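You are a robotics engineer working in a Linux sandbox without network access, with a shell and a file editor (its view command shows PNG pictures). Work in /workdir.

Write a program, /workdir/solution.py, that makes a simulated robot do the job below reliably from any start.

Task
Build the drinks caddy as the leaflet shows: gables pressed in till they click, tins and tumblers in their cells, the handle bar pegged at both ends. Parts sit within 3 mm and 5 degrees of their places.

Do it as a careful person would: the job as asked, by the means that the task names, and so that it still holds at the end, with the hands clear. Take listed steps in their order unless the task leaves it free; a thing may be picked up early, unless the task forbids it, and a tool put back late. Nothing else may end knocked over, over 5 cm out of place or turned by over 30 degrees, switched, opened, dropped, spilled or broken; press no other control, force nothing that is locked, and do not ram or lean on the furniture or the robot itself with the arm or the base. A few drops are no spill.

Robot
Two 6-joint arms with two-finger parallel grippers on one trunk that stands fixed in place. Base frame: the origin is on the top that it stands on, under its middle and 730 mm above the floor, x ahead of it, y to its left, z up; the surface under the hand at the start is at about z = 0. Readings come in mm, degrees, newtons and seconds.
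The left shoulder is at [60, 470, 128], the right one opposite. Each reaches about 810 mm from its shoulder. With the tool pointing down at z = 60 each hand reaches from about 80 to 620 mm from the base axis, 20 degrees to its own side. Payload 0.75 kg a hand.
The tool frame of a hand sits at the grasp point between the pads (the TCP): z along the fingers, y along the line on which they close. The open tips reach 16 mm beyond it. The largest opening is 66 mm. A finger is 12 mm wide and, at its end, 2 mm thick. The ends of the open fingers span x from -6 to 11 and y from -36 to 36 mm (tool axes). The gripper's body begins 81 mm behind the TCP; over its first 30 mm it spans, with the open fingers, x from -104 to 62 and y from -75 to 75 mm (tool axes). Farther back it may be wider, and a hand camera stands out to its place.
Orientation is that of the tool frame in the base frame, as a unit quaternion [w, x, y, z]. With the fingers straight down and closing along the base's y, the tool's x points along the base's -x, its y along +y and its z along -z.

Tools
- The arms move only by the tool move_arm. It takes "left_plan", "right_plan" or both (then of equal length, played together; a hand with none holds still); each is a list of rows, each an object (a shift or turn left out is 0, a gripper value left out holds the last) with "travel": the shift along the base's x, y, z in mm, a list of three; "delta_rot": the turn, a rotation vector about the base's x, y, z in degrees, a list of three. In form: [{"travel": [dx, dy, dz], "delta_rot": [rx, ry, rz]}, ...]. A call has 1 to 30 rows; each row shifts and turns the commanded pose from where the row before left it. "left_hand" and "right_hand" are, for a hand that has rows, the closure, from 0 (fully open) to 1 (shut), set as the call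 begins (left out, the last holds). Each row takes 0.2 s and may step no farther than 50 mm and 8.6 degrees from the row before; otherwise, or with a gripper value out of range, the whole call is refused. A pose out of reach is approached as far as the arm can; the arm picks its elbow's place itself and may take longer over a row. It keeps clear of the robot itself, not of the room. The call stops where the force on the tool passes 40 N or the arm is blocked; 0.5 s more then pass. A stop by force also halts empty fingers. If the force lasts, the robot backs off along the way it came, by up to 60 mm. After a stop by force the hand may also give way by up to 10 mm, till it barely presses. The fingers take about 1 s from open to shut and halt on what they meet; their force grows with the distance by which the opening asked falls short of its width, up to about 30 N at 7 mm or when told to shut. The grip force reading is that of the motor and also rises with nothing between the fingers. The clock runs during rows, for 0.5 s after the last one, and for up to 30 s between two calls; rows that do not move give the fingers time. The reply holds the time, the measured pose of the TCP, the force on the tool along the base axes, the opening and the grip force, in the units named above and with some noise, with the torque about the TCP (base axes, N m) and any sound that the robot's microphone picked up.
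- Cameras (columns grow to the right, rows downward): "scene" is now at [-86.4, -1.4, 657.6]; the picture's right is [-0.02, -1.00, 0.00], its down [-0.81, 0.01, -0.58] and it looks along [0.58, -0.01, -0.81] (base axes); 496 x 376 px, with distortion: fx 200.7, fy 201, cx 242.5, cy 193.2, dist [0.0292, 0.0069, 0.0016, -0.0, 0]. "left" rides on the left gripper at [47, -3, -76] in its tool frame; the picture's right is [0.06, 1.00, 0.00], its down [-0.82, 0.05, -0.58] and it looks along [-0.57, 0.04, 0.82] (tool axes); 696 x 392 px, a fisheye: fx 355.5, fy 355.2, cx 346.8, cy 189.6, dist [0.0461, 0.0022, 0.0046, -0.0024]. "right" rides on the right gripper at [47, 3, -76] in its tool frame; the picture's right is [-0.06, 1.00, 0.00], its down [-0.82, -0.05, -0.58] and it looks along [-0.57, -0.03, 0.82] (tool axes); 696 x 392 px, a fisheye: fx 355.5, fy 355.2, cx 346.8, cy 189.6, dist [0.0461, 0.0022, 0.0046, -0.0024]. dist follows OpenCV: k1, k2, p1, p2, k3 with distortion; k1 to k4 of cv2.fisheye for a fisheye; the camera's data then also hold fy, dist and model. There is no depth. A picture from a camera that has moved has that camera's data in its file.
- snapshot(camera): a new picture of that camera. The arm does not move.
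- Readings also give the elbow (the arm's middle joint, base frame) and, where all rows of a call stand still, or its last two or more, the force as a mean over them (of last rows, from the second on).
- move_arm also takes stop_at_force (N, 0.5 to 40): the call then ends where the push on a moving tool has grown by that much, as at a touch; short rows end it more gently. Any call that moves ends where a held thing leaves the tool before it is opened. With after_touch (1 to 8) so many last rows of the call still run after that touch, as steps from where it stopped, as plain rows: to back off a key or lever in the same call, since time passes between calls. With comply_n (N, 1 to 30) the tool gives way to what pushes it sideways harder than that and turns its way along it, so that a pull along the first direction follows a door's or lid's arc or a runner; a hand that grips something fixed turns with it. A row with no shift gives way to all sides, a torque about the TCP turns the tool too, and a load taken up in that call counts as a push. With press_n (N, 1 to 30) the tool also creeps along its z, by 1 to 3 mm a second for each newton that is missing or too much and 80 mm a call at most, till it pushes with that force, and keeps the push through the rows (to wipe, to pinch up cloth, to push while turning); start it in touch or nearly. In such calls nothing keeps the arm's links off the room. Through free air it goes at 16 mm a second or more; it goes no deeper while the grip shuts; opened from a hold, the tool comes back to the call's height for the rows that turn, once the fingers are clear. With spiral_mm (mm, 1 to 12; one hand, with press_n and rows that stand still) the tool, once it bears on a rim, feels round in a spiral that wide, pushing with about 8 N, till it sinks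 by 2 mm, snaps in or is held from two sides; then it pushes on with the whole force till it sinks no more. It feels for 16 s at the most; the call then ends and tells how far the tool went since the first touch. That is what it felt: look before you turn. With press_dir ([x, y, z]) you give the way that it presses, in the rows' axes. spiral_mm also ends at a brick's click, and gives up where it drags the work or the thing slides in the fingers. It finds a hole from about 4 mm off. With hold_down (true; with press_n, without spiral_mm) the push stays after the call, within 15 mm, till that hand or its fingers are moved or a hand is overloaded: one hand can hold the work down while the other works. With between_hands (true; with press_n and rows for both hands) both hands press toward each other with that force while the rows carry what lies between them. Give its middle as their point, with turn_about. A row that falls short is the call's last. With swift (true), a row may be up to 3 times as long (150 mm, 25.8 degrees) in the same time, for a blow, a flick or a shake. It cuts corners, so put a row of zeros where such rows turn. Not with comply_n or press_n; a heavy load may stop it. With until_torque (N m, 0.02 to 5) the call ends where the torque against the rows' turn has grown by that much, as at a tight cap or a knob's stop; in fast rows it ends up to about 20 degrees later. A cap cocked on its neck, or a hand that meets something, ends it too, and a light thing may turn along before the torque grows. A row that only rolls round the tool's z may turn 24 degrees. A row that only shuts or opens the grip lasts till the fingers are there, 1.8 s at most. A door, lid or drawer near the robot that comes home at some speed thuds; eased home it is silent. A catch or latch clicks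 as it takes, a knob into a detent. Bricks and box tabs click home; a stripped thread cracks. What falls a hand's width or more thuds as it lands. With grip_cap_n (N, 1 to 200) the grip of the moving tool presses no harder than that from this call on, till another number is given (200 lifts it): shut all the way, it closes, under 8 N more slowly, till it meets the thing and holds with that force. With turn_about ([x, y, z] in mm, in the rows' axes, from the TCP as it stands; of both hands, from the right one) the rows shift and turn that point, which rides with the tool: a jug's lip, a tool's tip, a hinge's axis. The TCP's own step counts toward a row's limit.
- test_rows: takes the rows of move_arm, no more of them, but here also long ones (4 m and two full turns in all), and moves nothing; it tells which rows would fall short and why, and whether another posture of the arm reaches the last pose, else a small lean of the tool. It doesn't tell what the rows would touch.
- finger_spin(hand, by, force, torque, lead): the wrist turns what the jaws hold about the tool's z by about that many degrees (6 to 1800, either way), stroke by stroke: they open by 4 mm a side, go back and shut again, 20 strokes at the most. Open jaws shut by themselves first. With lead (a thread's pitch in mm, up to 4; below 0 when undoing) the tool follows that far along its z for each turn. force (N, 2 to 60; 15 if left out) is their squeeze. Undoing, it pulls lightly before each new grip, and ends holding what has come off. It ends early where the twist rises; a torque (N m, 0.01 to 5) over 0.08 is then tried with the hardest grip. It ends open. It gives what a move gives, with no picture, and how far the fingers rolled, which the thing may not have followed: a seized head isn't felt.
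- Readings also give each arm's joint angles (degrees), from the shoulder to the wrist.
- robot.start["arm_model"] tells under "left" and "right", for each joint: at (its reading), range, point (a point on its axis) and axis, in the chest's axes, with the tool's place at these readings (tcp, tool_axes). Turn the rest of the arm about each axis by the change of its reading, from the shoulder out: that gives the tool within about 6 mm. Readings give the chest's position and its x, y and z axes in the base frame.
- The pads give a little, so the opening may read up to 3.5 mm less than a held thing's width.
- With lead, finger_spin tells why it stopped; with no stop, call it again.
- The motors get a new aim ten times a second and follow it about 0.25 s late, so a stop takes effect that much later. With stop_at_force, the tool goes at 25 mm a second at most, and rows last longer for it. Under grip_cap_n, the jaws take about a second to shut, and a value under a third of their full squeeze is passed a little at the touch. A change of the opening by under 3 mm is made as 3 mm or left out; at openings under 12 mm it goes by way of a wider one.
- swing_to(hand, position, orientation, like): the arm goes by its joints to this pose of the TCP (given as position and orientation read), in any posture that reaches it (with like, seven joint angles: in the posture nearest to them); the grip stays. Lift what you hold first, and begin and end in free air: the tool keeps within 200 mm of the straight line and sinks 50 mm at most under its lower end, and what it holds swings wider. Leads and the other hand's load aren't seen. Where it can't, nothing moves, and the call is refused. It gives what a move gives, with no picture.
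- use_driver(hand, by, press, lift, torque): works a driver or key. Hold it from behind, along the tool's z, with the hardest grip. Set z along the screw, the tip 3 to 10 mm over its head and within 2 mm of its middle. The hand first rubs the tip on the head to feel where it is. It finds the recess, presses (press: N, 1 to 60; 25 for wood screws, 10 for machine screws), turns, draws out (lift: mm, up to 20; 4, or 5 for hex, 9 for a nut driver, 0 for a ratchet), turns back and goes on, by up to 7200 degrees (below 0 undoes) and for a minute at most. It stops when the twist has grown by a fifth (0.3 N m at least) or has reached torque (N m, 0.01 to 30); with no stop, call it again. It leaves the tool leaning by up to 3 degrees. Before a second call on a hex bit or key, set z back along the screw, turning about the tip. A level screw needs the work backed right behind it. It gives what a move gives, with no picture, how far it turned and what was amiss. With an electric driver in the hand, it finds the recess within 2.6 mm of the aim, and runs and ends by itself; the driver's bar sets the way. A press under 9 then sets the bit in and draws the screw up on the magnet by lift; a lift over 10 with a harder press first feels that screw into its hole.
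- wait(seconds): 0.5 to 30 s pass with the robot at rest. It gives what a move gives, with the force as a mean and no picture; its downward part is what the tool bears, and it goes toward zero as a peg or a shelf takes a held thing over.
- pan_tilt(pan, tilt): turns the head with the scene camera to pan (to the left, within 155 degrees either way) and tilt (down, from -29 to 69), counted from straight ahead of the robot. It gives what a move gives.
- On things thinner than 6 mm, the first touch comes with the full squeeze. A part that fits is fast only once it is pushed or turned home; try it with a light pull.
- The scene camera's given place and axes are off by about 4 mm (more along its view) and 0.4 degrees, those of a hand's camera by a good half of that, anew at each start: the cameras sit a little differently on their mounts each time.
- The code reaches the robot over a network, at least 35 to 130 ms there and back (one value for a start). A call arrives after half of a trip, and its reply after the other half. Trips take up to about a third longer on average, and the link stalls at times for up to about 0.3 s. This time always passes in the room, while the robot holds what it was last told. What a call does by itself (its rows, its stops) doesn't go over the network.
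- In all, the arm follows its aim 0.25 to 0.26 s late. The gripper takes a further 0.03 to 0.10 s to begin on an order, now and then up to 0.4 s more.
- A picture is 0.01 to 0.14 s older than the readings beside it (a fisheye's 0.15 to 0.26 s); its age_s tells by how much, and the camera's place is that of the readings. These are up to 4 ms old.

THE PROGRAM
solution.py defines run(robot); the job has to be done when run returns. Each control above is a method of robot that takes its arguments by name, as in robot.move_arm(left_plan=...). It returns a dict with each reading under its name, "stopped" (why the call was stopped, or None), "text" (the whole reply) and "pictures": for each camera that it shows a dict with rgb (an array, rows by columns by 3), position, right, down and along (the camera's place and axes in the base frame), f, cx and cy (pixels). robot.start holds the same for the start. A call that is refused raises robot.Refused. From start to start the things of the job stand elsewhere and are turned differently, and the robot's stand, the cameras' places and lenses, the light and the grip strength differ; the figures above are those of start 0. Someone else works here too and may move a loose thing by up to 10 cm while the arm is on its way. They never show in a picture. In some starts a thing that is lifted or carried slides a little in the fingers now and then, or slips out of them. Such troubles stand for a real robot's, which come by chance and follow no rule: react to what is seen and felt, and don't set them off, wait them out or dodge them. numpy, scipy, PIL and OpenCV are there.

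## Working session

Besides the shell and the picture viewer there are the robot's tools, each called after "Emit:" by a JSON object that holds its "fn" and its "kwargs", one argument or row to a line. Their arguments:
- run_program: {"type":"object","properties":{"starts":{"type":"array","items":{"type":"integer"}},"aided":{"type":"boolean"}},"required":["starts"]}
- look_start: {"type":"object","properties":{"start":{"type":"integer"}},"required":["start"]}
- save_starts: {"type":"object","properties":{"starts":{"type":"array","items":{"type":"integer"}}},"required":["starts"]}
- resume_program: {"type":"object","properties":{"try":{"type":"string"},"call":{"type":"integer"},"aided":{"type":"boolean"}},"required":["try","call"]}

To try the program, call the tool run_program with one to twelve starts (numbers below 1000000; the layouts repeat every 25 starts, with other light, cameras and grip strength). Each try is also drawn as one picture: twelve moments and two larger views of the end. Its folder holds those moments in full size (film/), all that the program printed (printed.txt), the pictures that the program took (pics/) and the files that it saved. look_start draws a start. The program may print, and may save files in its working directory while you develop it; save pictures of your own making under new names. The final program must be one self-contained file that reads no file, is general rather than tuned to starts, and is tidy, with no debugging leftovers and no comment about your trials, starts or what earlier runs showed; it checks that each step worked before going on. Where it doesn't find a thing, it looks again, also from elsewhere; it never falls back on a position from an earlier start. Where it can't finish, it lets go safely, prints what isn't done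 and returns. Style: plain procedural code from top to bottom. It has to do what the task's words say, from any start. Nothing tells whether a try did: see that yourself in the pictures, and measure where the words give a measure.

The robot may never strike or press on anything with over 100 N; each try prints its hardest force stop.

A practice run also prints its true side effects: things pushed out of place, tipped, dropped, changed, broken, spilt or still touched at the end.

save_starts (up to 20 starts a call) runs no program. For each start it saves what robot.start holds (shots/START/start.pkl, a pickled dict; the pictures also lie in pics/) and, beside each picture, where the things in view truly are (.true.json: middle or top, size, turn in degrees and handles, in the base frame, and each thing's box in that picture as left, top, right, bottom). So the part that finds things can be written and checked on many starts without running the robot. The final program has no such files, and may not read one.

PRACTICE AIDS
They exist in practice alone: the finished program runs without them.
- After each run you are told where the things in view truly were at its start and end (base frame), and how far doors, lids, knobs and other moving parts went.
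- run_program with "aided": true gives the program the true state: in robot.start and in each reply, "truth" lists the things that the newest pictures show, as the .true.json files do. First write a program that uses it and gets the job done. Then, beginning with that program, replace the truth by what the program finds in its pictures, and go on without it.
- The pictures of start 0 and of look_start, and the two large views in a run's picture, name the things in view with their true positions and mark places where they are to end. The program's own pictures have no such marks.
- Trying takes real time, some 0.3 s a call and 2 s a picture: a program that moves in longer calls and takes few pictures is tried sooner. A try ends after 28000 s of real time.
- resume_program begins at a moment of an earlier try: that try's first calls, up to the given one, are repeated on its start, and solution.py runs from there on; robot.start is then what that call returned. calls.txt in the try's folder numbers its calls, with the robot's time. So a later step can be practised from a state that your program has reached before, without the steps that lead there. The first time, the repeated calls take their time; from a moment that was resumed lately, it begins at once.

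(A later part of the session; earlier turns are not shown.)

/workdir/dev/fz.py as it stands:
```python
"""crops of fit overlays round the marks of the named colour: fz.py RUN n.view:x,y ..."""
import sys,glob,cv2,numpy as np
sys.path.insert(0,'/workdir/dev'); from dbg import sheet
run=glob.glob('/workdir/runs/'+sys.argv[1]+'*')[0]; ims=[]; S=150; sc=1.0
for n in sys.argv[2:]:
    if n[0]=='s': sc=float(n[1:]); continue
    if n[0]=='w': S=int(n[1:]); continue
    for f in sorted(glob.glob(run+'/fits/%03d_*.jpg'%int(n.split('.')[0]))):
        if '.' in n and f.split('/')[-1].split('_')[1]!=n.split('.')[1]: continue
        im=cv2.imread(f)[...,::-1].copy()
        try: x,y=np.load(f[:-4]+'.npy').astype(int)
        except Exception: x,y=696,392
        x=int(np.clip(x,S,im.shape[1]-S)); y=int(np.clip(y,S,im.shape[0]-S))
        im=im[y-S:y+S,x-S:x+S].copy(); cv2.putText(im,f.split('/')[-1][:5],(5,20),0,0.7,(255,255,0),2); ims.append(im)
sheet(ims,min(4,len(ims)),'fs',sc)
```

```bash
cd /workdir && python dev/fz.py 043_start140 73.0 73.1 77.0 77.1 w200 s1.6 2>&1 | tail -2; ./lg 043_start140 "==== gable" 110 | grep -v "fit \|checkpoint" | cut -c1-110
```

```text
[137 294] ==== gable
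[137 294] plan ('left', 12) 0.7s
[142 309] grasp gable left 6 [284.8 333.9 20.9] lean 0 tool [0 0 -1]
[147 316] got [0 0 -0.4 0 0.1 0 ] 4.9
[156 330] held moved [-0.3 -0.3 0.2 -0.2 -0 -0.2] floor [0.1 0.5 -1.1] 
[157 331] at 27 [-0 -1.2 25 -0.1 0.2 0.1] [4.2 -7.2 2.1]
[158 332] at 19 [-0.1 0 19.4 -0.2 0.1 0.1] [1.1 -4.4 3.7]
[160 332] held moved [0 -0.1 0.1 -0.1 0 -0.1] floor [-0.1 -0.3 -0.1] 
[161 334] at 15.5 [0.6 1.1 15.3 -0 -0.1 0.2] [1.7 -2.5 3.5]
[162 335] at 13 [0.7 -0.1 13.3 -0 -0.2 0.2] [1.9 -1.3 3.4]
[163 337] at 5 [2.3 -2.1 11 -0.4 -0.7 0.2] [4.2 -5 17.6]
[164 338] at 19 [-0.9 -0.9 17.2 0 0.1 0.2] [-2.2 2.9 -4.5]
[166 338] held moved [-0.2 0.1 -0.2 -0.4 -1 0.1] floor [0.3 0.1 0.6] 
[167 340] at 15.5 [-1.4 -0.7 15.8 0 0.4 0.1] [5.3 -10.4 0 ]
[168 341] at 13 [0.7 0.6 14.1 0.1 -0.1 0 ] [6.1 -10.3 1.6]
[169 343] at 5 [0.2 0.5 4.7 0 -0.1 0 ] [0.8 -1.4 4.3]
[170 345] at -1.5 [1 0 0.8 0 -0.1 -0 ] [3.5 -3.8 13.2]
[171 347] bear [-0 -0 -5] [1.5 -0.2 0.8 -0.2 -0.4 0 ] [-1.2 1.7 9.8]
[172 350] bear [-0 -0 -10] [1.5 0.1 0.6 -0.1 -0.4 0 ] [2.3 -2.7 20.8]
[173 352] KEY heard snap
[173 352] bear [-0 -0 -15] [1.6 0.1 -0.5 -0.1 -0.5 0 ] [0.5 -0.2 19.9]
[174 355] bear [0 0 0] [1.7 0.1 -0.4 -0.1 -0.5 0 ] [-1.4 3.8 5.3]
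[177 360] after [216 18 57]
[177 360] ==== gable
[177 360] plan ('left', 113) 0.4s
[181 367] grasp gable left 6 [268.7 290.1 21.1] lean 0 tool [-0.47 0.17 -0.87]
[186 377] got [0.3 0 1.3 0 -0.1 0 ] 5.2
[187 379] handover from left to set 0 0 cost 66 meeting 6 [347 -43 120]
[198 407] grasp gable right 6 [348.8 -39.8 107.4] lean 43 tool [0.67 0.15 -0.73]
[203 414] got [1.1 0 -1 0 -0.2 0 ] 4.9
[215 443] held moved [0.1 0.1 -0.8 0 2.3 0.3] floor [0.5 -0.2 -0 ] 
[216 446] at 27 [-0.2 0.2 27.3 0.3 -0.2 0 ] [3 11.3 1.3]
[217 448] at 19 [0.4 -0.1 19.3 0.3 0 -0.1] [0.6 1.7 3.3]
[219 448] held moved [-0.1 0.1 0.6 -0 -0.1 0.1] floor [-0.1 -0.1 -0 ] 
[220 450] at 15.5 [0.3 0.5 15.8 0.2 0 0.2] [-0.1 1.6 3.7]
[221 451] at 13 [0.5 0.5 12.9 0.2 0 0.2] [0.7 1.6 4.2]
[222 453] at 5 [-0 -0.5 4.8 0.2 0 0.3] [0.5 0.3 3.5]
[223 454] at -1.5 [-0.1 -0.4 1 0.3 0.2 0.1] [-0.6 -6 4 ]
[224 457] KEY heard snap
[224 457] bear [-0 -0 -5] [0.2 -0 -0.1 0.5 0.4 0 ] [1.2 5.4 14.9]
[225 460] bear [0 0 0] [-0 -0.1 -0.1 0.5 0.5 0 ] [2.3 5.6 10.2]
[228 464] after [215 18 57]
[228 464] ==== middle rail
[228 464] plan ('right', 39) 0.1s
[233 474] grasp middle rail right 6 [240.1 -240.5 10.7] lean 1 tool [-0.08 0.24 -0.97]
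[238 482] got [-0.2 0 -1.6 0 0.1 0 ] 5.2
[248 504] held moved [1 -0.3 0.5 0.3 0.5 0.5] floor [0.3 -0.2 -0.3] 
[249 508] at 66 [-0.6 -0.6 65.9 0.1 0.3 -0.3] [-4 -11.5 -2.9]
[250 510] at 33 [-0.3 0.9 32.9 0.1 0 -0.2] [0.5 -0.9 3 ]
[252 510] held moved [-0.2 0 0.3 -0.1 0.2 0.1] floor [0.1 -0.2 -0.4] 
[253 512] at 29.5 [0.6 1.6 30.1 0.2 -0.4 -0.1] [-0.5 1.9 4.1]
[254 513] at 27 [-0.7 -0.5 24.7 -0 0.2 0.5] [-2.1 -5 -0.6]
[255 515] at 19 [-0.2 0.3 19.3 0 -0 -0.2] [0.9 1.3 3.3]
[256 517] at -1.5 [0.1 0.4 -0.1 -0 -0.2 0.1] [0.5 1.5 8.3]
[258 517] held moved [-0.4 -0 -0.4 -0 -0.3 0 ] floor [-0.2 0.2 0.5] 
[261 521] after [215 18 57]
[261 521] ==== side rail
[261 521] plan ('right', 14) 0.1s
[265 529] grasp side rail right 6 [195.5 -252.8 10 ] lean 1 tool [-0 -0.01 -1 ]
[270 537] got [0.1 -0 -0.6 -0 -0.1 0 ] 4.9
[280 559] held moved [1.1 -0.2 2.3 0 0.2 0.2] floor [0.5 0.6 0.5] 
[281 561] at 66 [-0.7 -0.8 65.3 -0.2 -0.1 -0.1] [-0.4 -0.4 -1.6]
[282 563] at 33 [1.4 -0.8 34.8 0.1 -0.4 -0.1] [0.9 1.9 3.5]
[284 563] held moved [0.1 0.1 0.9 -0.1 0.4 -0.1] floor [0.2 0.3 -0.3] 
[285 565] at 29.5 [0.8 -0 29.7 0 -0.1 -0.1] [-5.5 -12.5 -2.4]
[286 566] at 27 [0.1 -0.3 27.1 -0 0.1 0.1] [2.1 3 4.5]
[287 568] at 19 [-0.3 -0.2 21.3 -0 0.1 0.1] [0 -0.7 3.9]
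[288 570] at -1.5 [0.1 -0.2 8.9 0.1 -0.3 0.2] [0.2 -1.4 17.5]
[290 570] held moved [0.2 0 -0.4 -0.1 2.6 -0.1] floor [0.5 0.7 0.1] 
[291 573] at 5 [-0.5 0.1 9 0 -0.4 0.1] [-6.2 -13.4 1.8]
[292 574] at -1.5 [-0.4 -0.1 8.2 0.1 -0.6 0.1] [-1.2 0.1 17 ]
[293 577] bear [-0 -0 -5] [-0.3 -0.1 7.6 0.2 -0.8 -0 ] [-2.9 -5.2 7.3]
[294 580] bear [-0 -0 -10] [0.1 -0.1 7 0.3 -1.1 -0 ] [4.6 8.6 18.9]
[295 582] bear [0 0 0] [0.1 -0 6.6 0.5 -1.1 0.1] [1.8 3.8 4.8]
```

View /workdir/v/fs.png

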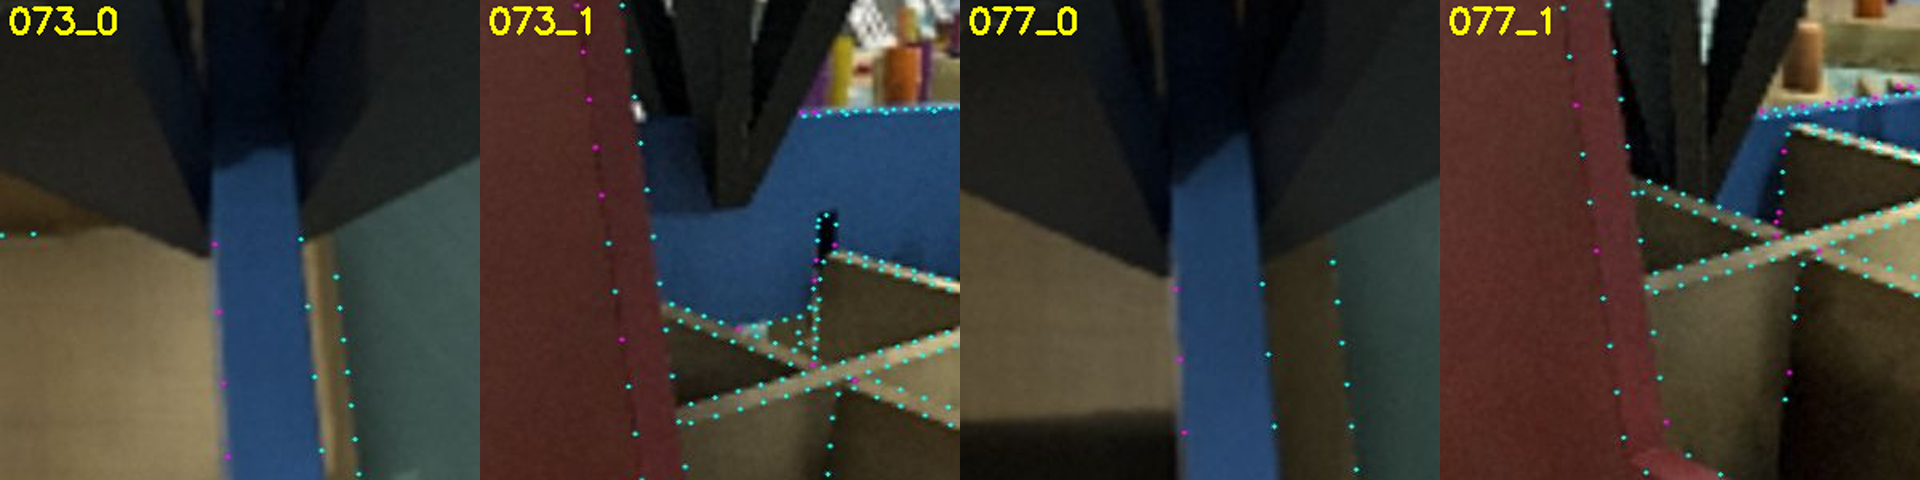

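```bash
cd /workdir && n=$(grep -n "is off its place" runs/043_start128/log.txt | head -1 | cut -d: -f1); tail -n +$((n-14)) runs/043_start128/log.txt | sed -e 's/  */ /g' -e 's/\.\([] ]\)/\1/g' -e 's/\[ /[/g' | grep -v checkpoint | cut -c1-150 | head -64
```

```text
[548 992] held moved [0 -0 -0 0.1 0 0 ] floor [0.1 0.5 0 ] 
[549 995] at 5 [0.1 0.2 2.6 0.2 -0.1 -0.2] [6.1 15.8 -2.9]
[550 996] at 7 [0.4 1.4 5.9 0.3 -0.1 0.3] [-1.4 -2.3 -6 ]
[552 996] fit 149 measure_hold tu:79 all:81 err 1.2 firm 0.39
[552 996] held moved [-0.1 0 -0.1 0.3 0.4 0.1] floor [0.1 0.3 0.6] 
[553 997] at 3 [1 -1.8 5.5 -0.7 -0.1 -0.2] [-4.1 -10.4 -3.1]
[554 999] at -1.5 [1.2 -1 0.6 -0.2 -0.3 -0.1] [0.5 1.1 5.1]
[556 999] fit 150 measure_hold tu:70 all:80 err 1.1 firm 0.42
[556 999] held moved [0.3 0 -0.1 0 -0 -0 ] floor [-0 -0.4 -0.5] 
[559 1003] fit 151 confirm all:87 err 1.5 firm 0.82
[559 1003] fit 152 shows_in_seat all:87 err 0.5 firm 0.83
[564 1015] fit 153 confirm all:78 err 1.8 firm 0.74
[564 1015] fit 154 shows_in_seat all:79 err 1.3 firm 0.48
[564 1015] seats [('tum', [0.9, 2.9, 0.8])]
[564 1015] TROUBLE tumbler the tumbler is off its place ['check_seats', 'check_seats']
[564 1015] ==== tumbler
[564 1015] plan ('left', 14) 0.8s
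[566 1023] fit 155 confirm tu:65 all:65 err 0.5 firm 0.49
[568 1026] fit 156 confirm tu:83 all:83 err 0.7 firm 0.79
[568 1026] grasp tumbler left 53 [142.5 123.4 10.3] lean 1 tool [0 0.01 -1 ]
[573 1034] got [0.8 -0.2 -0.8 0 0 0 ] 51.4
[577 1039] fit 157 measure_hold tu:71 all:81 err 1.7 firm 0.61
[577 1039] held moved [-0 -0.3 -2.6 0.2 1 -0 ] floor [-0.2 -0.3 0.3] 
[580 1054] at 7 [-4.6 -0.8 9.7 0.8 0.6 5 ] [4.5 -2.7 -4 ]
[582 1054] fit 158 measure_hold tu:29 all:7 err 1.8 firm 0.02
[583 1065] at 95 [4.2 0.6 91.3 -0.7 -0.8 -4.2] [0 -0.1 -7.5]
[583 1065] TROUBLE tumbler the caddy does not show where it should ['set_in', 'bring_home', 'measure_hold', 'measure_hold']
[583 1065] ==== tumbler
[585 1074] STOP stopped in row 16 (left hand): the held thing left the tool; the commanded pose is now the measured one
[585 1074] TROUBLE tumbler the tumbler slipped out of the fingers ['set_in', 'arrive', 'reach', 'travel']
[589 1080] patch [177 116 188] tumbler (array([157., 22., 4]), array([0.31, 0.22, 0.92]))
[589 1080] ==== tumbler
[589 1080] plan ('left', 12) 0.4s
[592 1100] fit 159 confirm tu:38 all:38 err 1.9 firm 0.13
[592 1100] fit 160 confirm tu:28 all:28 err 0.1 firm 0.10
[592 1100] TROUBLE tumbler the tumbler is not where it was ['pick_up', 'take', 'seize', 'confirm']
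[592 1100] ==== tumbler
[592 1100] plan ('left', 12) 0.4s
[594 1109] fit 161 confirm tu:71 all:71 err 0.8 firm 0.66
[596 1111] fit 162 confirm tu:65 all:65 err 0.7 firm 0.37
[596 1111] grasp tumbler left 53 [180.6 29.4 5.2] lean 10 tool [-0.04 -0.17 -0.98]
[599 1116] TROUBLE tumbler the fingers met something on their way to the tumbler ['pick_up', 'take', 'seize', 'grasp']
[599 1116] ==== tumbler
[599 1116] plan ('left', 19) 1.0s
[601 1122] fit 163 confirm tu:65 all:65 err 1.0 firm 0.56
[603 1125] fit 164 confirm tu:90 all:90 err 1.1 firm 0.91
[603 1125] grasp tumbler left 53 [192 33.1 13.8] lean 11 tool [-0.03 -0.41 -0.91]
[607 1132] TROUBLE tumbler the fingers met something on their way to the tumbler ['pick_up', 'take', 'seize', 'grasp']
[607 1132] Traceback (most recent call last):
 File "solution.py", line 2845, in run
 job=start_job(robot); build(job); P('BUILT'); print('BUILT')
 ~~~~~^^^^^
 File "solution.py", line 2672, in build
 put_in(job, kind)
 ~~~~~~^^^^^^^^^^^
 File "solution.py", line 2743, in put_in
 try: _put(job,kind)
 ~~~~^^^^^^^^^^
 File "solution.py", line 2643, in put_in
 pick_up(job, kind)
 ~~~~~~~^^^^^^^^^^^
 File "solution.py", line 2609, in pick_up
 take(job, job.plan)
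 ~~~~^^^^^^^^^^^^^^^
```

```bash
cd /workdir && cat > tl <<'E'
#!/bin/bash
# tl RUN pattern before lines [nth]
f=$(ls -d /workdir/runs/$1*|head -1)/log.txt
n=$(grep -n "$2" $f | sed -n "${5:-1}p" | cut -d: -f1)
tail -n +$((n-${3:-10})) $f | sed -e 's/  */ /g' -e 's/\.\([] ]\)/\1/g' -e 's/\[ /[/g' -e 's/array//g' -e "s/'//g" | grep -v -E "checkpoint|^ " | cut -c1-150 | head -${4:-30}
E
chmod +x tl; ./tl 043_start130 TROUBLE 16 42
```

```text
[128 311] at -1.5 [-0.2 1.1 0.6 0.2 -0.1 0.1] [-1.1 0 6 ]
[130 311] fit 40 measure_hold fl:89 di:71 di:75 all:80 err 1.0 firm 0.57
[130 311] held moved [-0 -0.1 0.1 0.4 -0.2 -0 ] floor [0.3 -0.5 0.2] 
[133 315] fit 41 confirm fl:90 di:73 di:75 all:86 err 1.3 firm 0.78
[133 315] after [250 0 68]
[133 315] ==== gable
[133 315] plan (left, 25) 1.1s
[135 320] fit 42 confirm pl:45 ga:68 ga:85 all:66 err 1.8 firm 0.56
[137 323] fit 43 confirm pl:25 ga:83 ga:60 all:58 err 0.6 firm 0.35
[137 323] grasp gable left 6 [147.3 289.6 21.2] lean 0 tool [-0.64 -0.29 -0.71]
[142 332] got [0.6 -0 1 0 0 0 ] 5.1
[146 343] fit 44 check_caddy fl:84 di:76 di:70 all:83 err 1.2 firm 0.75
[149 345] fit 45 confirm fl:93 di:87 di:71 all:84 err 0.8 firm 0.64
[152 348] fit 46 measure_hold ga:6 all:53 err 0.6 firm 0.01
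[152 348] fit 47 measure_hold ga:5 all:5 err 0.8 firm 0.02
[152 348] TROUBLE gable the gable does not show in the fingers [set_in, arrive, measure_hold, measure_hold]
[152 348] ==== gable
[154 352] fit 48 check_caddy fl:86 di:73 di:65 all:82 err 1.2 firm 0.76
[156 352] fit 49 confirm fl:88 di:91 di:72 all:85 err 0.5 firm 0.60
[159 355] fit 50 measure_hold ga:6 all:53 err 0.6 firm 0.01
[159 355] fit 51 measure_hold ga:7 all:7 err 0.7 firm 0.03
[159 355] TROUBLE gable the gable does not show in the fingers [set_in, arrive, measure_hold, measure_hold]
[159 355] ==== gable
[161 361] fit 52 check_caddy fl:87 di:74 di:68 all:84 err 1.0 firm 0.79
[163 361] fit 53 confirm fl:87 di:90 di:69 all:83 err 0.4 firm 0.59
[164 363] STOP stopped in row 5 (left hand): the force on the tool passed its limit at 40 N (the readings are from after the stop); the commanded pose
[164 363] TROUBLE gable the left arm was stopped on its way [set_in, arrive, travel]
[170 382] ==== gable
[170 382] plan (left, 25) 1.1s
[173 390] fit 54 confirm pl:58 ga:71 all:65 err 2.5 firm 0.49
[175 396] fit 55 confirm pl:41 ga:84 all:53 err 1.7 firm 0.31
[175 396] fit 56 confirm pl:43 ga:84 all:55 err 0.2 firm 0.33
[175 396] grasp gable left 6 [129.6 330.6 19.9] lean 0 tool [-0.64 -0.29 -0.71]
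[180 408] got [0.4 0 -0.4 0 0.1 0 ] 5.1
[184 424] fit 57 check_caddy fl:88 di:69 di:62 all:81 err 1.0 firm 0.76
[187 429] fit 58 confirm fl:92 di:89 di:78 all:89 err 0.8 firm 0.81
[190 431] fit 59 measure_hold ga:83 all:86 err 0.9 firm 0.55
[190 431] held moved [-0.6 0 -1.1 0.2 -0 -0.3] floor [-0.7 -0.3 0.1] 
[191 433] at 27 [-0 1.6 27.6 0.3 0.2 -0.3] [-0.3 -0.4 3 ]
[192 434] at 19 [-0.2 -0.7 18.8 0.1 -0 -0 ] [-0.2 -0.2 4 ]
[194 434] fit 60 measure_hold ga:84 all:86 err 1.0 firm 0.69
[194 434] held moved [0.3 -0 -0.1 -0 0.1 0.1] floor [0.4 0.1 -0.1] 
```

```bash
cd /workdir && ./tl 043_start138 "berry tin is gone" 6 42
```

```text
[391 750] ==== berry tin
[391 750] plan (left, 10) 0.1s
[393 757] fit 105 confirm be:50 all:50 err 0.7 firm 0.32
[393 757] fit 106 confirm be:57 all:57 err 0.2 firm 0.26
[395 760] fit 107 confirm be:0 all:0 err 0.0 firm 0.00
[395 760] TROUBLE berry tin the berry tin is gone from its place [pick_up, take, seize, confirm]
[399 767] patch [405 591 42] berry tin (([487., 619., 89]), ([0., 0., -1]))
[399 767] ==== berry tin
[399 767] plan (left, 64) 1.3s
[401 783] fit 108 confirm be:57 all:57 err 0.9 firm 0.39
[403 786] fit 109 confirm be:66 all:66 err 0.2 firm 0.61
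[403 786] grasp berry tin left 50 [486.4 618.2 91.2] lean 180 tool [0.13 0.48 -0.87]
[408 794] got [-0 -0.6 -0.2 -0.1 0 -0 ] 51.3
[409 796] handover from left to set 0 4 cost 61 meeting 1 [430 140 157]
[414 815] fit 110 measure_offer be:33 all:33 err 0.5 firm 0.02
[417 818] fit 111 measure_offer be:33 all:33 err 0.7 firm 0.00
[418 820] grasp berry tin right 53 [427.9 140.6 152.4] lean 59 tool [-0 1 -0.02]
[423 827] got [-0.5 0 -0.2 0 -0.1 0 ] 51.6
[427 838] fit 112 check_caddy all:66 err 0.8 firm 0.58
[430 850] fit 113 confirm all:73 err 0.4 firm 0.56
[433 852] fit 114 measure_hold be:17 all:62 err 0.6 firm 0.00
[433 852] fit 115 measure_hold be:17 all:17 err 0.3 firm 0.00
[433 852] TROUBLE berry tin the berry tin does not show in the fingers [set_in, arrive, measure_hold, measure_hold]
[433 852] ==== berry tin
[435 858] fit 116 check_caddy all:65 err 0.8 firm 0.54
[438 866] fit 117 confirm all:75 err 1.1 firm 0.65
[441 868] fit 118 measure_hold be:36 all:71 err 1.0 firm 0.13
[441 868] held moved [0.8 0 2.1 0.2 0.5 0.1] floor [-0.2 0.5 -0.3] 
[442 872] at 91 [-0.4 1.4 90.4 0 -0.3 -0.1] [-4.7 -16.2 -5.8]
[443 874] at 58 [1.1 -0 57.5 0.2 -0.2 -0 ] [-0.9 2.7 3.3]
[445 874] fit 119 measure_hold be:34 all:73 err 0.9 firm 0.07
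[445 874] fit 120 measure_hold be:34 all:34 err 0.2 firm 0.13
[445 874] held moved [0.1 -0 0.1 -0.2 -0.4 0 ] floor [-0.9 -0.6 0.1] 
[446 880] at 54.5 [-2.1 -0.7 53.9 0.2 0.4 0.1] [6.2 17.9 1 ]
[447 881] at 52 [-1.6 -0.1 48.1 0.1 0.1 0.1] [4.7 13.7 0.2]
[448 883] at 44 [-1 -0.2 39.3 -0.1 0.7 0.1] [-2.2 -8.8 -1.3]
[449 885] at 7 [0.9 0.9 4.4 -0.1 0.1 0.1] [-0.4 -0.1 1.5]
[451 885] fit 121 measure_hold be:18 all:72 err 1.1 firm 0.02
[451 885] fit 122 measure_hold be:18 all:18 err 0.1 firm 0.02
[452 892] at 95 [1.4 0.6 94.8 0.3 0.1 -0.1] [-3.1 -9 -6.4]
[452 892] TROUBLE berry tin the berry tin does not show in the fingers [set_in, bring_home, measure_hold, measure_hold]
[457 907] ==== berry tin
```

```bash
cd /workdir && python dev/fz.py 043_start130 43.0 46.0 46.1 w260 s1.1 2>&1 | tail -2; cp v/fs.png v/b.png; python dev/fz.py 043_start138 108.0 109.0 114.1 w200 s1.1 2>&1 | tail -2; python - <<'E'
import cv2,numpy as np
a,b=cv2.imread('/workdir/v/b.png'),cv2.imread('/workdir/v/fs.png'); w=max(a.shape[1],b.shape[1])
cv2.imwrite('/workdir/v/a.png',np.vstack([np.pad(x,((0,0),(0,w-x.shape[1]),(0,0))) for x in (a,b)]))
E
```

```text
(no output)
```

View /workdir/v/a.png

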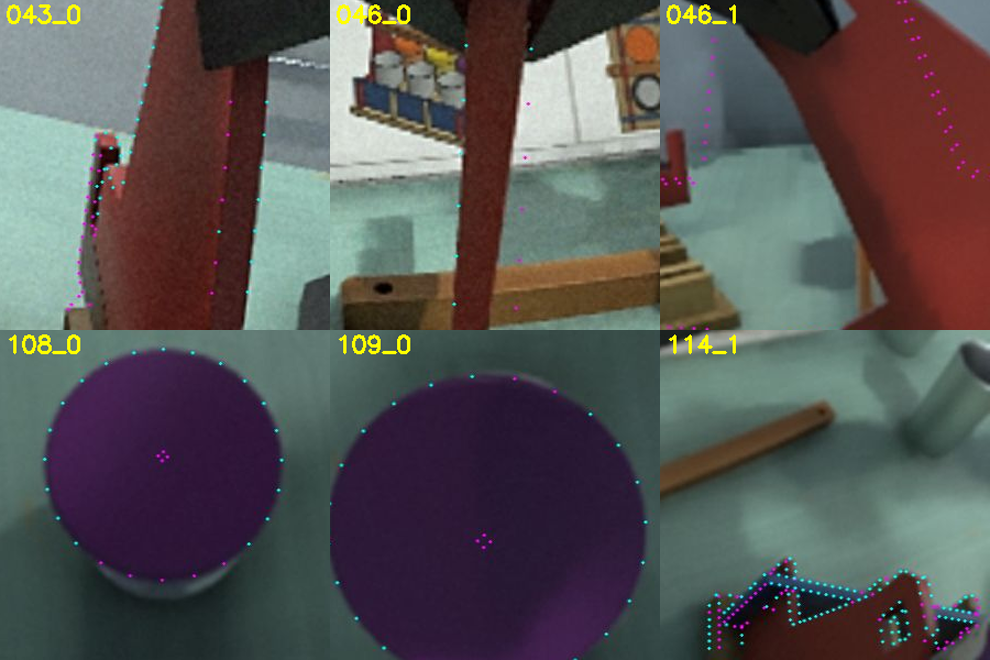

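```bash
cd /workdir && sed -n '/^def likeness/,/^def expected_sight/p' src/c_vision.py | head -50; sed -n '/^def freedom/,/^def hunt/p' src/c_vision.py
```

```text
def likeness(rgb, colour):
    """From 0 to 1: how well pixels agree with a material."""
    if colour == "black":
        return 1 / (1 + (rgb[..., 1] / 50) ** 4)
    if colour == "dark steel":
        return likeness(rgb, "steel") / (1 + (rgb[..., 1] / 95) ** 6)
    if colour == "steel":
        tolerance = 0.06 + 0.16 / (1 + (rgb[..., 1:2] / 60) ** 8)
        return 1 / (1 + ((((hue_of(rgb) - (-0.02, 0.03)) / tolerance) ** 2).sum(-1) / 4) ** 2)
    usual = np.array(HUES[colour])
    size, way = norm(usual), unit(usual)
    miss = hue_of(rgb) - usual
    along = miss @ way
    spread = (along / np.where(along > 0, 0.4 * size, 0.24 * size)) ** 2
    spread += (miss @ [-way[1], way[0]] / (0.04 + 0.07 * size)) ** 2
    if colour == "peg":
        spread += (np.minimum(0, miss @ [1, 0.35]) / 0.033) ** 2 + (30 / (rgb[..., 1] + 1)) ** 4
    return 1 / (1 + (spread / 4) ** 2)


def table_gains(view, bodies):
    """The gains that give the bare table its usual hue; None where too little of it shows."""
    height, width = view.rgb.shape[:2]
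    pixels = np.stack(np.meshgrid(np.arange(6, width, 12), np.arange(6, height, 12)), -1).reshape(-1, 2)
    rays = rays_through(view, pixels)
    ground = view.T[:3, 3] - rays * view.T[2, 3] / np.minimum(rays[:, 2:], -1e-3)
    rgb = sample(cv2.blur(view.rgb, (5, 5)), pixels)
    bare = (ground[:, 0] > 60) & (ground[:, 0] < 500) & (np.abs(ground[:, 1]) < 420)
    bare &= (cast(bodies + view.screens, view.T[:3, 3], rays)[1] < 0) & (rgb[:, 1] > 55) & (rgb[:, 1] < 230)
    bare &= np.linalg.norm(hue_of(rgb) - HUES["table"], axis=1) < 0.22
    if bare.sum() < 40:
        return None
    red, blue = np.exp(1.06 * (HUES["table"] - np.median(hue_of(rgb[bare]), axis=0)))
    return np.array([red, 1, blue], np.float32) * 120 / np.median(rgb[bare, 1])


# ---------------------------------------------------------------- fitting shapes to edges

FIRM = 0.35


def freedom(spread, bodies=(), views=(), frame=None):
    """A way in which some bodies and cameras may be off together: three shifts and three turns in a frame."""
    frame = (list(bodies) + list(views))[0].T if frame is None else frame
    return Record(spread=np.array(spread, float), bodies=list(bodies), views=list(views), frame=frame.copy())


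def among(thing, things):
    return any(thing is other for other in things)

def freedom(spread, bodies=(), views=(), frame=None):
    """A way in which some bodies and cameras may be off together: three shifts and three turns in a frame."""
    frame = (list(bodies) + list(views))[0].T if frame is None else frame
    return Record(spread=np.array(spread, float), bodies=list(bodies), views=list(views), frame=frame.copy())


def among(thing, things):
    return any(thing is other for other in things)


def visible_marks(view, body, scene):
    """The body's edge marks that should show in a picture, and what should lie on their two sides."""
    shape, R, eye = body.shape, body.T[:3, :3], view.T[:3, 3]
    points = apply(body.T, shape.marks)
    distance = np.linalg.norm(points - eye, axis=1)
    sight = (points - eye) / distance[:, None]
    one, two = shape.one @ R.T, shape.two @ R.T
    front_one, front_two = (one * sight).sum(1) < 0, (two * sight).sum(1) < 0
    across = np.cross(sight, shape.along @ R.T)
    pixels = project(view, points)
    outline_only = ((one * two).sum(1) > 0.9) | (shape.colour == "steel")
    keep = np.where(outline_only, front_one != front_two, front_one | front_two)
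    keep &= in_picture(view, pixels, 4) & (np.linalg.norm(across, axis=1) > 0.25) & (sight @ view.T[:3, 2] > 0.3)
    keep = np.flatnonzero(keep)
    keep = keep[np.unique(pixels[keep] // 3, axis=0, return_index=True)[1]]
    if len(keep) < 3:
        return None
    points, distance, sight, across = points[keep], distance[keep], sight[keep], unit(across[keep])
    across *= np.sign((across * (one + two)[keep]).sum(1))[:, None]
    aside = across * 1.2 / view.focus[0]
    reach, met, normals = cast(scene, eye, unit(np.vstack([sight - aside, sight + aside])))
    reach, met, normals = reach.reshape(2, -1), met.reshape(2, -1), normals.reshape(2, -1, 3)
    colours = np.array([other.shape.colour for other in scene] + ["table"])[met]
    flush = (colours[0] == colours[1]) & ((normals[0] * normals[1]).sum(1) > 0.95) & (np.abs(reach[0] - reach[1]) < 4)
    keep = (met[0] == [other is body for other in scene].index(True)) & ~flush
    keep &= (reach.min(0) > distance - 3 - 0.03 * distance) & ((colours[1] != "dark") | (reach[1] > distance + 5))
    if keep.sum() < 3:
        return None
    return Record(view=view, body=body, points=points[keep], across=across[keep] * distance[keep, None] / view.focus[0],
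                  along=np.cross(sight, across)[keep] * distance[keep, None] / view.focus[0],
                  same=(colours[0] == colours[1])[keep], lit=(normals[0, :, 2] - normals[1, :, 2])[keep])


def find_edges(marks, reach):
    """Adds to each mark the three likeliest edges on a line across it: offsets in pixels, and weights."""
    view, colour = marks.view, marks.body.shape.colour
    pixels = project(view, marks.points)
    tangent = unit(project(view, marks.points + marks.along) - pixels)
    marks.normal = tangent[:, ::-1] * [1, -1]
    marks.normal *= np.sign((marks.normal * (project(view, marks.points + marks.across) - pixels)).sum(1))[:, None]
    offsets = np.arange(-reach - 3, reach + 3.1, 0.5)
    lines = pixels[:, None] + marks.normal[:, None] * offsets[:, None]
    rgb = np.mean([sample(view.rgb, lines + k * tangent[:, None]) for k in (-1.2, 0, 1.2)], axis=0)
    slope = np.linalg.norm(ndimage.gaussian_filter1d(rgb, 1.3, axis=1, order=1), axis=2)
    before, here, after = slope[:, 4:-6], slope[:, 5:-5], slope[:, 6:-4]
    inner, outer = rgb[:, 1:-9], rgb[:, 9:-1]
    contrast = here / (12 + (inner + outer).mean(2) / 2)
    weights = ((here > before) & (here >= after)) * contrast ** 2 / (contrast ** 2 + 0.04 ** 2)
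    brighter = np.tanh(5 * np.log((inner.sum(2) + 20) / (outer.sum(2) + 20)))
    shading = 0.5 + 0.5 * brighter * np.tanh(3 * marks.lit + 0.6)[:, None]
    own = likeness(rgb, colour)
    inside = own[:, 1:-9]
    if colour in GLOSSY:
        inside = np.maximum(GLOSSY[colour], 0.7 * ndimage.maximum_filter1d(inside, 7, origin=3) + 0.3 * inside)
    elif colour == "peg":
        shaded = likeness(rgb, "wood")
        inside = np.maximum(inside, 0.7 * shaded[:, 1:-9] * (1 - shaded[:, 9:-1]))
    weights *= (0.03 + inside) * np.where(marks.same[:, None], shading, 1 - (0.7 if colour == "steel" else 0.9) * own[:, 9:-1])
    weights *= in_picture(view, lines[:, 5:-5], 2)
    best = np.argsort(-weights, axis=1)[:, :3]
    fine = offsets[5:-5] + (0.25 * (before - after) / np.minimum(before - 2 * here + after, -1e-6)).clip(-0.3, 0.3)
    marks.offsets, marks.weights = np.take_along_axis(fine, best, 1), np.take_along_axis(weights, best, 1)
    return marks


def edge_slopes(marks, freedoms):
    """How many pixels each mark moves across its edge for each usual error of the freedoms."""
    pixels = project(marks.view, marks.points)
    pull = np.stack([((project(marks.view, marks.points + 0.1 * axis) - pixels) * marks.normal).sum(1) * 10
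                     for axis in np.eye(3)], 1)
    blocks = []
    for free in freedoms:
        R, sign = free.frame[:3, :3], among(marks.body, free.bodies) - among(marks.view, free.views)
        lever = np.radians(np.cross(marks.points - free.frame[:3, 3], pull))
        blocks.append(sign * np.hstack([pull @ R, lever @ R]) * free.spread)
    return np.hstack(blocks)


def best_step(slopes, offsets, weights, so_far, reach):
    """The errors that lay most marks on edges, and the information on them."""
    def shares(x, blur):
        miss = offsets - (x @ slopes.T)[..., None]
        return weights * np.exp(-0.5 * (miss / blur) ** 2)

    def merit(x, blur):
        return 0.3 * np.log(0.1 + shares(x, blur).sum(-1)).sum(-1) - 0.5 * ((x + so_far) ** 2).sum(-1)

    def climb(x, blurs):
        for blur in blurs:
            share = shares(x, blur)
            share /= 0.1 + share.sum(1, keepdims=True)
            scale = 0.3 / blur ** 2
            information = scale * (slopes.T * share.sum(1)) @ slopes + np.eye(len(x))
            x = np.linalg.solve(information, scale * slopes.T @ (share * offsets).sum(1) - so_far)
        return x, information

    blurs = list(np.geomspace(max(reach / 4, 1), 0.6, 7)) + [0.6] * 2
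    starts = [np.zeros(len(so_far))]
    if reach > 5:
        ways = np.linalg.svd(slopes, full_matrices=False)
        spans = np.minimum(1.3, 0.45 * reach * math.sqrt(len(slopes)) / (ways.S[:4] + 1e-9))
        tries = np.random.default_rng(0).normal(size=(400, len(spans))) * spans @ ways.Vh[:4]
        starts += list(tries[np.argsort(-merit(tries, blurs[0]))[:8]])
    return max((climb(x, blurs) for x in starts), key=lambda found: merit(found[0], 0.8))


def riders(free):
    return free.bodies + free.views + [screen for view in free.views for screen in view.screens]


def displace(free, errors):
    change = free.frame @ twist(errors * free.spread) @ inverse(free.frame)
    for thing in riders(free):
        thing.T = change @ thing.T
    free.frame = change @ free.frame


def fit(views, bodies, scene, freedoms, reaches, start=np.zeros(6)):
    """Moves bodies and cameras, within the freedoms, till the edges agree with the pictures.

    It begins with some errors in the first freedom."""
    freedoms = [Record(**vars(free)) for free in freedoms]
    so_far, information, found = np.pad(start, (0, 6 * len(freedoms) - 6)), np.eye(6 * len(freedoms)), []
    displace(freedoms[0], start)
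    for reach in reaches:
        found = [visible_marks(view, body, scene + view.screens) for view in views for body in bodies]
        found = [find_edges(marks, reach) for marks in found if marks]
        if not found:
            break
        for marks in found:
            marks.slopes = edge_slopes(marks, freedoms)
        step, information = best_step(*(np.vstack([getattr(marks, name) for marks in found])
                                        for name in ("slopes", "offsets", "weights")), so_far, reach)
        so_far += step
        for marks in found:
            marks.hits = ((np.abs(marks.offsets - (marks.slopes @ step)[:, None]) < 1.1) & (marks.weights > 0.15)).any(1)
        for free, errors in zip(freedoms, step.reshape(-1, 6)):
            displace(free, errors)
    return Record(marks=found, information=information, errors=so_far.reshape(-1, 6))


def support(result, *bodies):
    """The share of some bodies' expected edges that the pictures showed."""
    hits = [marks.hits for marks in result.marks if among(marks.body, bodies)]
    return sum(hit.sum() for hit in hits) / (sum(len(hit) for hit in hits) + 5)


def firmness(result, bodies):
    """The support of just those edges that hold the first freedom in its worst direction."""
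    shown, expected = np.zeros((6, 6)), np.zeros((6, 6))
    for marks in result.marks:
        if among(marks.body, bodies):
            slopes = marks.slopes[:, :6]
            shown += slopes[marks.hits].T @ slopes[marks.hits]
            expected += slopes.T @ slopes
    slack = (1e-3 * np.trace(expected) + 1e-9) * np.eye(6)
    return np.linalg.eigvals(np.linalg.solve(expected + slack, shown + slack * support(result, *bodies))).real.min()


def fit_widely(views, bodies, scene, freedoms, reaches, tries=10):
    """The best of some fits, each begun with what the first freedom moves somewhere else; a firm one is the last."""
    things, judged = [thing for free in freedoms for thing in riders(free)], freedoms[0].bodies
    starts, results = [thing.T for thing in things], []
    for errors in np.vstack([np.zeros(6), 2 * np.random.default_rng(5).normal(size=(tries, 6))]):
        for thing, T in zip(things, starts):
            thing.T = T
        result = fit(views, bodies, scene, freedoms, reaches, errors * (freedoms[0].spread > 1.2))
        result.firmness, result.poses = firmness(result, judged), [thing.T for thing in things]
        results.append(result)
        if result.firmness > FIRM:
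            break
    best = max(results, key=lambda result: support(result, *judged) + 0.5 * result.firmness
               + 0.03 * (result is results[0]) - 0.003 * norm(result.errors[0]) ** 2)
    for thing, T in zip(things, best.poses):
        thing.T = T
    return best


# ---------------------------------------------------------------- searching by colour

def expected_sight(view, bodies, step=3):
    """Per pixel: how far away those bodies or the robot show, and the colour that they have there."""
    height, width = view.rgb.shape[:2]
    pixels = np.stack(np.meshgrid(np.arange(0, width, step), np.arange(0, height, step)), -1) + (step - 1) / 2
    reach, met, _ = cast(bodies + view.screens, view.T[:3, 3], rays_through(view, pixels))
    colours = np.array([body.shape.colour for body in bodies + view.screens] + ["table"])[met]
    depth, colours = (layer.reshape(pixels.shape[:2]).repeat(step, 0).repeat(step, 1)[:height, :width]
                      for layer in (reach.astype(np.float32), colours))
    return Record(depth=depth, colours=colours)


def colour_map(view, colour, expected):
    """Per pixel: above zero for the colour, below for any other, and zero where nothing can be told."""
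    image = (likeness(cv2.GaussianBlur(view.rgb, (0, 0), 0.7 + 0.5 * view.fisheye), colour) - 0.4).astype(np.float32)
    explained = np.isin(expected.colours, ["dark", colour, *LOOK_ALIKES.get(colour, ())])
    image[explained] = image[[0, -1]] = image[:, [0, -1]] = 0
    return image


def agreement(view, image, depth, marks, poses, width):
    """For each pose: how well marks have their colour on the inside and, on the outline, not on the outside."""
    points, along, one, two = (np.einsum("nij,mj->nmi", poses[:, :3, :3], part) for part in marks)
    points = points + poses[:, None, :3, 3]
    sight = points - view.T[:3, 3]
    across = np.cross(sight, along)
    across = unit(across * np.sign((across * (one + two)).sum(-1, keepdims=True)))
    outline = (one * sight).sum(-1) * (two * sight).sum(-1) < 0
    inside = project(view, points - np.where(outline[..., None], across * width, (one + two) * 1.5))
    shown = np.linalg.norm(sight, axis=-1) < sample(depth, inside) + 8
    inner, outer = sample(image, inside) * shown, sample(image, project(view, points + across * width)) * shown
    return inner.mean(1) - 0.7 * (outer * outline).sum(1) / (outline.sum(1) + 2)


def hunt(views, parts, low, high, known=(), resting=True, count=1):
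```

```bash
cd /workdir && ./tl 043_start136 "gable has slid" 8 26; echo ...;  ./tl 043_start136 "bar does not go" 40 64 | grep -v "fit "
```

```text
[149 323] fit 44 confirm pl:44 ga:83 ga:82 all:65 err 1.0 firm 0.44
[149 323] grasp gable left 6 [216.7 266.4 21.1] lean 0 tool [-0.23 0.11 -0.97]
[154 331] got [0.8 0 0.9 0 -0.1 0 ] 4.9
[157 340] fit 45 check_caddy fl:79 di:65 di:48 all:76 err 0.5 firm 0.66
[160 346] fit 46 confirm fl:88 di:74 di:61 all:77 err 1.3 firm 0.67
[163 348] fit 47 measure_hold ga:23 all:57 err 2.7 firm 0.07
[163 348] fit 48 measure_hold ga:60 all:60 err 3.6 firm 0.22
[163 348] held moved [0.4 -0 26.1 1.3 0.1 -0.1] floor [-0.4 -0.1 0.6] 
[163 348] TROUBLE gable the gable has slid in the fingers [set_in, arrive]
[163 348] ==== gable
[166 358] fit 49 check_caddy fl:81 di:52 di:55 all:77 err 0.7 firm 0.71
[169 364] fit 50 confirm fl:90 di:73 di:65 all:78 err 0.9 firm 0.65
[172 366] fit 51 measure_hold ga:67 all:74 err 1.2 firm 0.41
[172 366] held moved [0.1 0.2 0.9 -0.9 0.6 -0 ] floor [-0.3 -0.3 0.3] 
[173 368] at 27 [-0.1 -1.7 26.6 -0.3 -0.1 0.3] [1.6 -1.1 3.6]
[174 369] at 19 [0.5 -0.9 18.9 -0.1 -0.1 0 ] [-0.5 -1.1 3.6]
[176 369] fit 52 measure_hold ga:63 all:70 err 1.1 firm 0.22
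[176 369] held moved [-0.1 0.1 -0 -0.1 -0 0.2] floor [0.2 -0 -0.1] 
[177 372] at 15.5 [0.4 1 14.4 0.1 -0.1 -0.3] [0 -1 3.7]
[178 373] at 13 [-1 0 11.4 -0 0.1 0 ] [0.4 0.9 2.4]
[179 375] at 5 [-2.4 3.9 10.5 0.5 0.6 -0.2] [-0.7 -5.8 17.1]
[180 377] at 19 [-0.5 -0.1 17.9 -0.1 -0.2 -0 ] [-0.5 0.4 -7.6]
[182 377] fit 53 measure_hold ga:66 all:72 err 1.1 firm 0.41
[182 377] held moved [0.2 -0.1 -0.8 0.5 0.5 -0.1] floor [0.4 -0.1 0.7] 
[183 379] at 15.5 [-0.8 0.4 14.9 -0.1 -0.3 0 ] [3.5 -10.8 0.9]
[184 380] at 13 [0.1 0.1 13 -0.1 -0.1 0.1] [3.8 -11.7 1.3]
...
[652 1272] got [-1.6 0 3.1 0 0.6 -0 ] 14.8
[653 1274] handover from right to set 0 2 cost 65 meeting -3 [366 25 122]
[661 1287] grasp bar left 16 [365.4 25 119.8] lean 13 tool [-0.08 -0.54 -0.84]
[666 1294] got [-0.2 0 0.6 0 0.1 0 ] 15.3
[676 1311] held moved [1.3 0.2 -3.4 -0 -0.5 -0.2] floor [-0 0.7 0.7] 
[677 1313] at 244 [-242.5 -0 -0.6 -0.1 -0.1 0.1] [7.7 1.3 0.1]
[678 1314] at 236 [-236.5 0.1 -0 0.2 -0.1 0.1] [9.7 3 -0.3]
[680 1314] held moved [0.4 0.1 -0.1 -0.1 0.1 -0 ] floor [1.2 -0.4 -0.6] 
[681 1322] at 232.5 [-232 -0.9 0.8 0.4 0.3 -0.2] [-3.4 1.6 -3.8]
[682 1323] at 230 [-229.6 0.4 0.5 0 0.1 0.1] [-0.6 0.9 2.8]
[683 1325] at 222 [-220.9 0.2 -0.6 -0.1 -0.2 0.1] [8 1.8 0 ]
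[684 1331] at 38 [-38 -1.1 -0.3 -0.1 0.1 -0.2] [-6.2 7.2 -0.8]
[686 1331] held moved [-2.6 -0.1 0.6 0.4 0.2 0.8] floor [-1.6 -0.1 0.6] 
[687 1335] at 34.5 [-33.6 -0.5 -0.2 0.4 -0.2 -0.3] [8.8 -6.3 -0.3]
[688 1336] at 32 [-32.4 -1 0.2 0.3 -0.1 -0.3] [-2.8 6.3 -5.9]
[689 1338] at 24 [-23.7 -0.9 -0.4 0.6 -0.1 -0.4] [-4.3 7.1 -1.1]
[690 1340] at 3.0 [-1.9 -0.5 0.2 0.2 -0.4 -0.4] [-4.9 7 -1.2]
[692 1340] held moved [1.3 0.1 -0.3 0.1 -0.9 0.4] floor [0.1 -0.3 0.1] 
[693 1345] at 8.0 [-5.5 -1.4 -0.1 0.4 -0.1 -0.7] [5.8 -8.7 -1.1]
[694 1346] at 3.0 [-2.5 -1.5 0.5 0.7 -0.1 -0.5] [-3.1 5.5 -4.7]
[696 1346] held moved [0.6 0.1 -0.2 0 -0.7 -0.1] floor [-0 0.1 -0.1] 
[697 1349] at 8.0 [-6.6 -1.7 0.1 0.6 -0 -0.6] [4.1 -8.9 -2.9]
[698 1350] at 3.0 [-2.9 -1.6 -0.1 0.3 -0.2 -0.5] [-5.6 8.7 -1 ]
[700 1350] held moved [-0.7 -0.1 0.1 0.2 -0.8 0.2] floor [-0.2 -0.3 -0.2] 
[701 1352] at 8.0 [-7 -2 -0.3 0.6 0 -0.6] [5.6 -6.8 -0.6]
[702 1353] at 3.0 [-2.1 -1.7 0.1 0.5 -0.1 -0.7] [-5.6 7.7 -0.7]
[704 1353] held moved [-0.4 -0.1 -0.1 0.3 -0.7 0.1] floor [-0.1 0.1 0.1] 
[705 1356] at 8.0 [-6.8 -1.8 0.6 0.4 -0.1 -0.6] [6.6 -6.6 -1.7]
[707 1364] at 248 [-246.7 1 0.3 0.3 -0.2 0.1] [-7.5 -3.2 -2.7]
[707 1364] TROUBLE bar the bar does not go home [set_in, bring_home]
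[707 1364] ==== bar
[714 1370] held moved [0.3 0 -0.1 0.1 -0.4 -0 ] floor [-0.2 0.5 1 ] 
[715 1372] at 244 [-244.6 -0.5 -0.3 -0.2 -0 -0.1] [8.7 2.8 -1.3]
[716 1373] at 236 [-236.7 0.1 -0.8 -0.3 0.1 -0.1] [7.5 2 -0.5]
[718 1373] held moved [-0.1 -0 0 0.1 0 0 ] floor [0.2 0.5 0.5] 
[719 1377] at 232.5 [-232.4 0.9 -0.1 0.2 -0.1 0.2] [8.7 1.6 -0.8]
[720 1378] at 230 [-230 -0 0.8 0.3 -0.1 0.1] [8.4 3.8 0 ]
[721 1380] at 222 [-224.7 1.5 -1.4 0.3 0.4 0.5] [10 9.1 0 ]
[722 1386] at 38 [-40.7 3.9 -1.6 -0.5 0.1 0.8] [-4.6 10.6 -0.4]
[725 1394] at 248 [-249 1.2 -0.6 0.1 0.1 0.3] [-7.1 -1.5 -2.8]
[725 1394] TROUBLE bar the caddy does not show where it should [set_in, pass_gate, measure_hold, measure_hold]
[725 1394] ==== bar
[727 1397] TROUBLE bar the caddy is not where it was [set_in, arrive, check_caddy]
[744 1434] ==== bar
[744 1434] move_caddy [140 -163 -128] [140 -163 -128]
```

```bash
cd /workdir && ./tl 043_start125 "no arm can get" 8 34; grep -h -B3 "out of the left" runs/043_start145/log.txt runs/043_start136/log.txt | cut -c1-150; ./tl 043_start136 "met something" 8 10
```

```text
[671 1269] plan None 3.6s
[671 1269] SWEEP right 19 [-70 22 32] [90 22 32]
[673 1278] fit 183 measure_rack ra:47 all:47 err 0.7 firm 0.34
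[673 1278] fit 184 confirm pe:62 all:62 err 0.7 firm 0.41
[676 1286] fit 185 measure_rack ra:33 all:33 err 0.2 firm 0.26
[684 1306] fit 186 measure_rack ra:59 all:59 err 0.9 firm 0.50
[684 1306] patch [264 -338 1] peg (([289., -294., 17]), ([-0.63, 0.77, -0.01]))
[684 1306] plan None 4.5s
[684 1306] TROUBLE peg no arm can get at the peg [pick_up]
[688 1328] fit 187 measure_rack ra:58 all:58 err 0.7 firm 0.48
[688 1328] patch [289 -294 17] peg (([287., -295., 17]), ([-0.63, 0.78, 0.02]))
[688 1328] ==== peg
[688 1328] move_caddy [254 40 57] [254 40 57]
[688 1328] plan None 4.8s
[688 1328] TROUBLE peg no arm can get at the peg [pick_up]
[692 1353] fit 188 measure_rack ra:63 all:63 err 0.7 firm 0.53
[692 1353] patch [287 -295 17] peg (([288., -295., 17]), ([-0.63, 0.78, 0.01]))
[692 1353] ==== peg
[692 1353] move_caddy [254 40 57] [254 40 57]
[692 1353] plan None 3.6s
[692 1353] TROUBLE peg no arm can get at the peg [pick_up]
[696 1374] fit 189 measure_rack ra:59 all:59 err 0.8 firm 0.50
[696 1374] patch [288 -295 17] peg (([288., -295., 17]), ([-0.63, 0.78, 0.03]))
[696 1374] ==== peg
[696 1374] move_caddy [254 40 57] [254 40 57]
[696 1374] plan None 3.9s
[696 1374] TROUBLE peg no arm can get at the peg [pick_up]
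[700 1394] fit 190 measure_rack ra:64 all:64 err 0.7 firm 0.53
[700 1394] patch [288 -295 17] peg (([288., -295., 17]), ([-0.63, 0.78, 0 ]))
[700 1394] ==== peg
[700 1394] move_caddy [254 40 57] [254 40 57]
[700 1394] plan (right, 131) 4.7s
[702 1414] fit 191 confirm pe:78 all:78 err 0.3 firm 0.65
[704 1417] fit 192 confirm pe:81 all:81 err 0.5 firm 0.76
[378 726] plan ('left', 14) 0.0s
[381 736] fit 103 confirm be:43 all:43 err 0.4 firm 0.29
[381 736] fit 104 confirm be:61 all:61 err 0.4 firm 0.27
[382 743] TROUBLE berry tin a pose is out of the left arm's reach ['pick_up', 'take', 'seize', 'reach']
--
[435 863] fit 115 confirm le:61 all:61 err 0.6 firm 0.31
[435 863] fit 116 confirm le:66 all:66 err 0.2 firm 0.37
[435 863] grasp lemon tin left 53 [350.3 199.3  -0.1] lean 0 tool [-0. -0. -1.]
[436 864] TROUBLE lemon tin a pose is out of the left arm's reach ['pick_up', 'take', 'seize', 'grasp']
[835 1630] fit 235 confirm pe:67 all:67 err 1.0 firm 0.59
[837 1632] fit 236 measure_rack ra:29 all:29 err 0.6 firm 0.26
[845 1650] fit 237 measure_rack ra:59 all:59 err 1.1 firm 0.48
[845 1650] patch [389 -377 -1] peg (([370., -357., 14]), ([0.74, -0.65, -0.17]))
[845 1650] plan (right, 62) 0.6s
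[847 1666] fit 238 confirm pe:74 all:74 err 0.8 firm 0.47
[849 1669] fit 239 confirm pe:83 all:83 err 1.2 firm 0.66
[849 1669] grasp peg right 16 [369.5 -357 8.4] lean 99 tool [-0.37 0.53 -0.76]
[854 1678] TROUBLE peg the fingers met something on their way to the peg [pick_up, take, seize, grasp]
[854 1678] ==== peg
```

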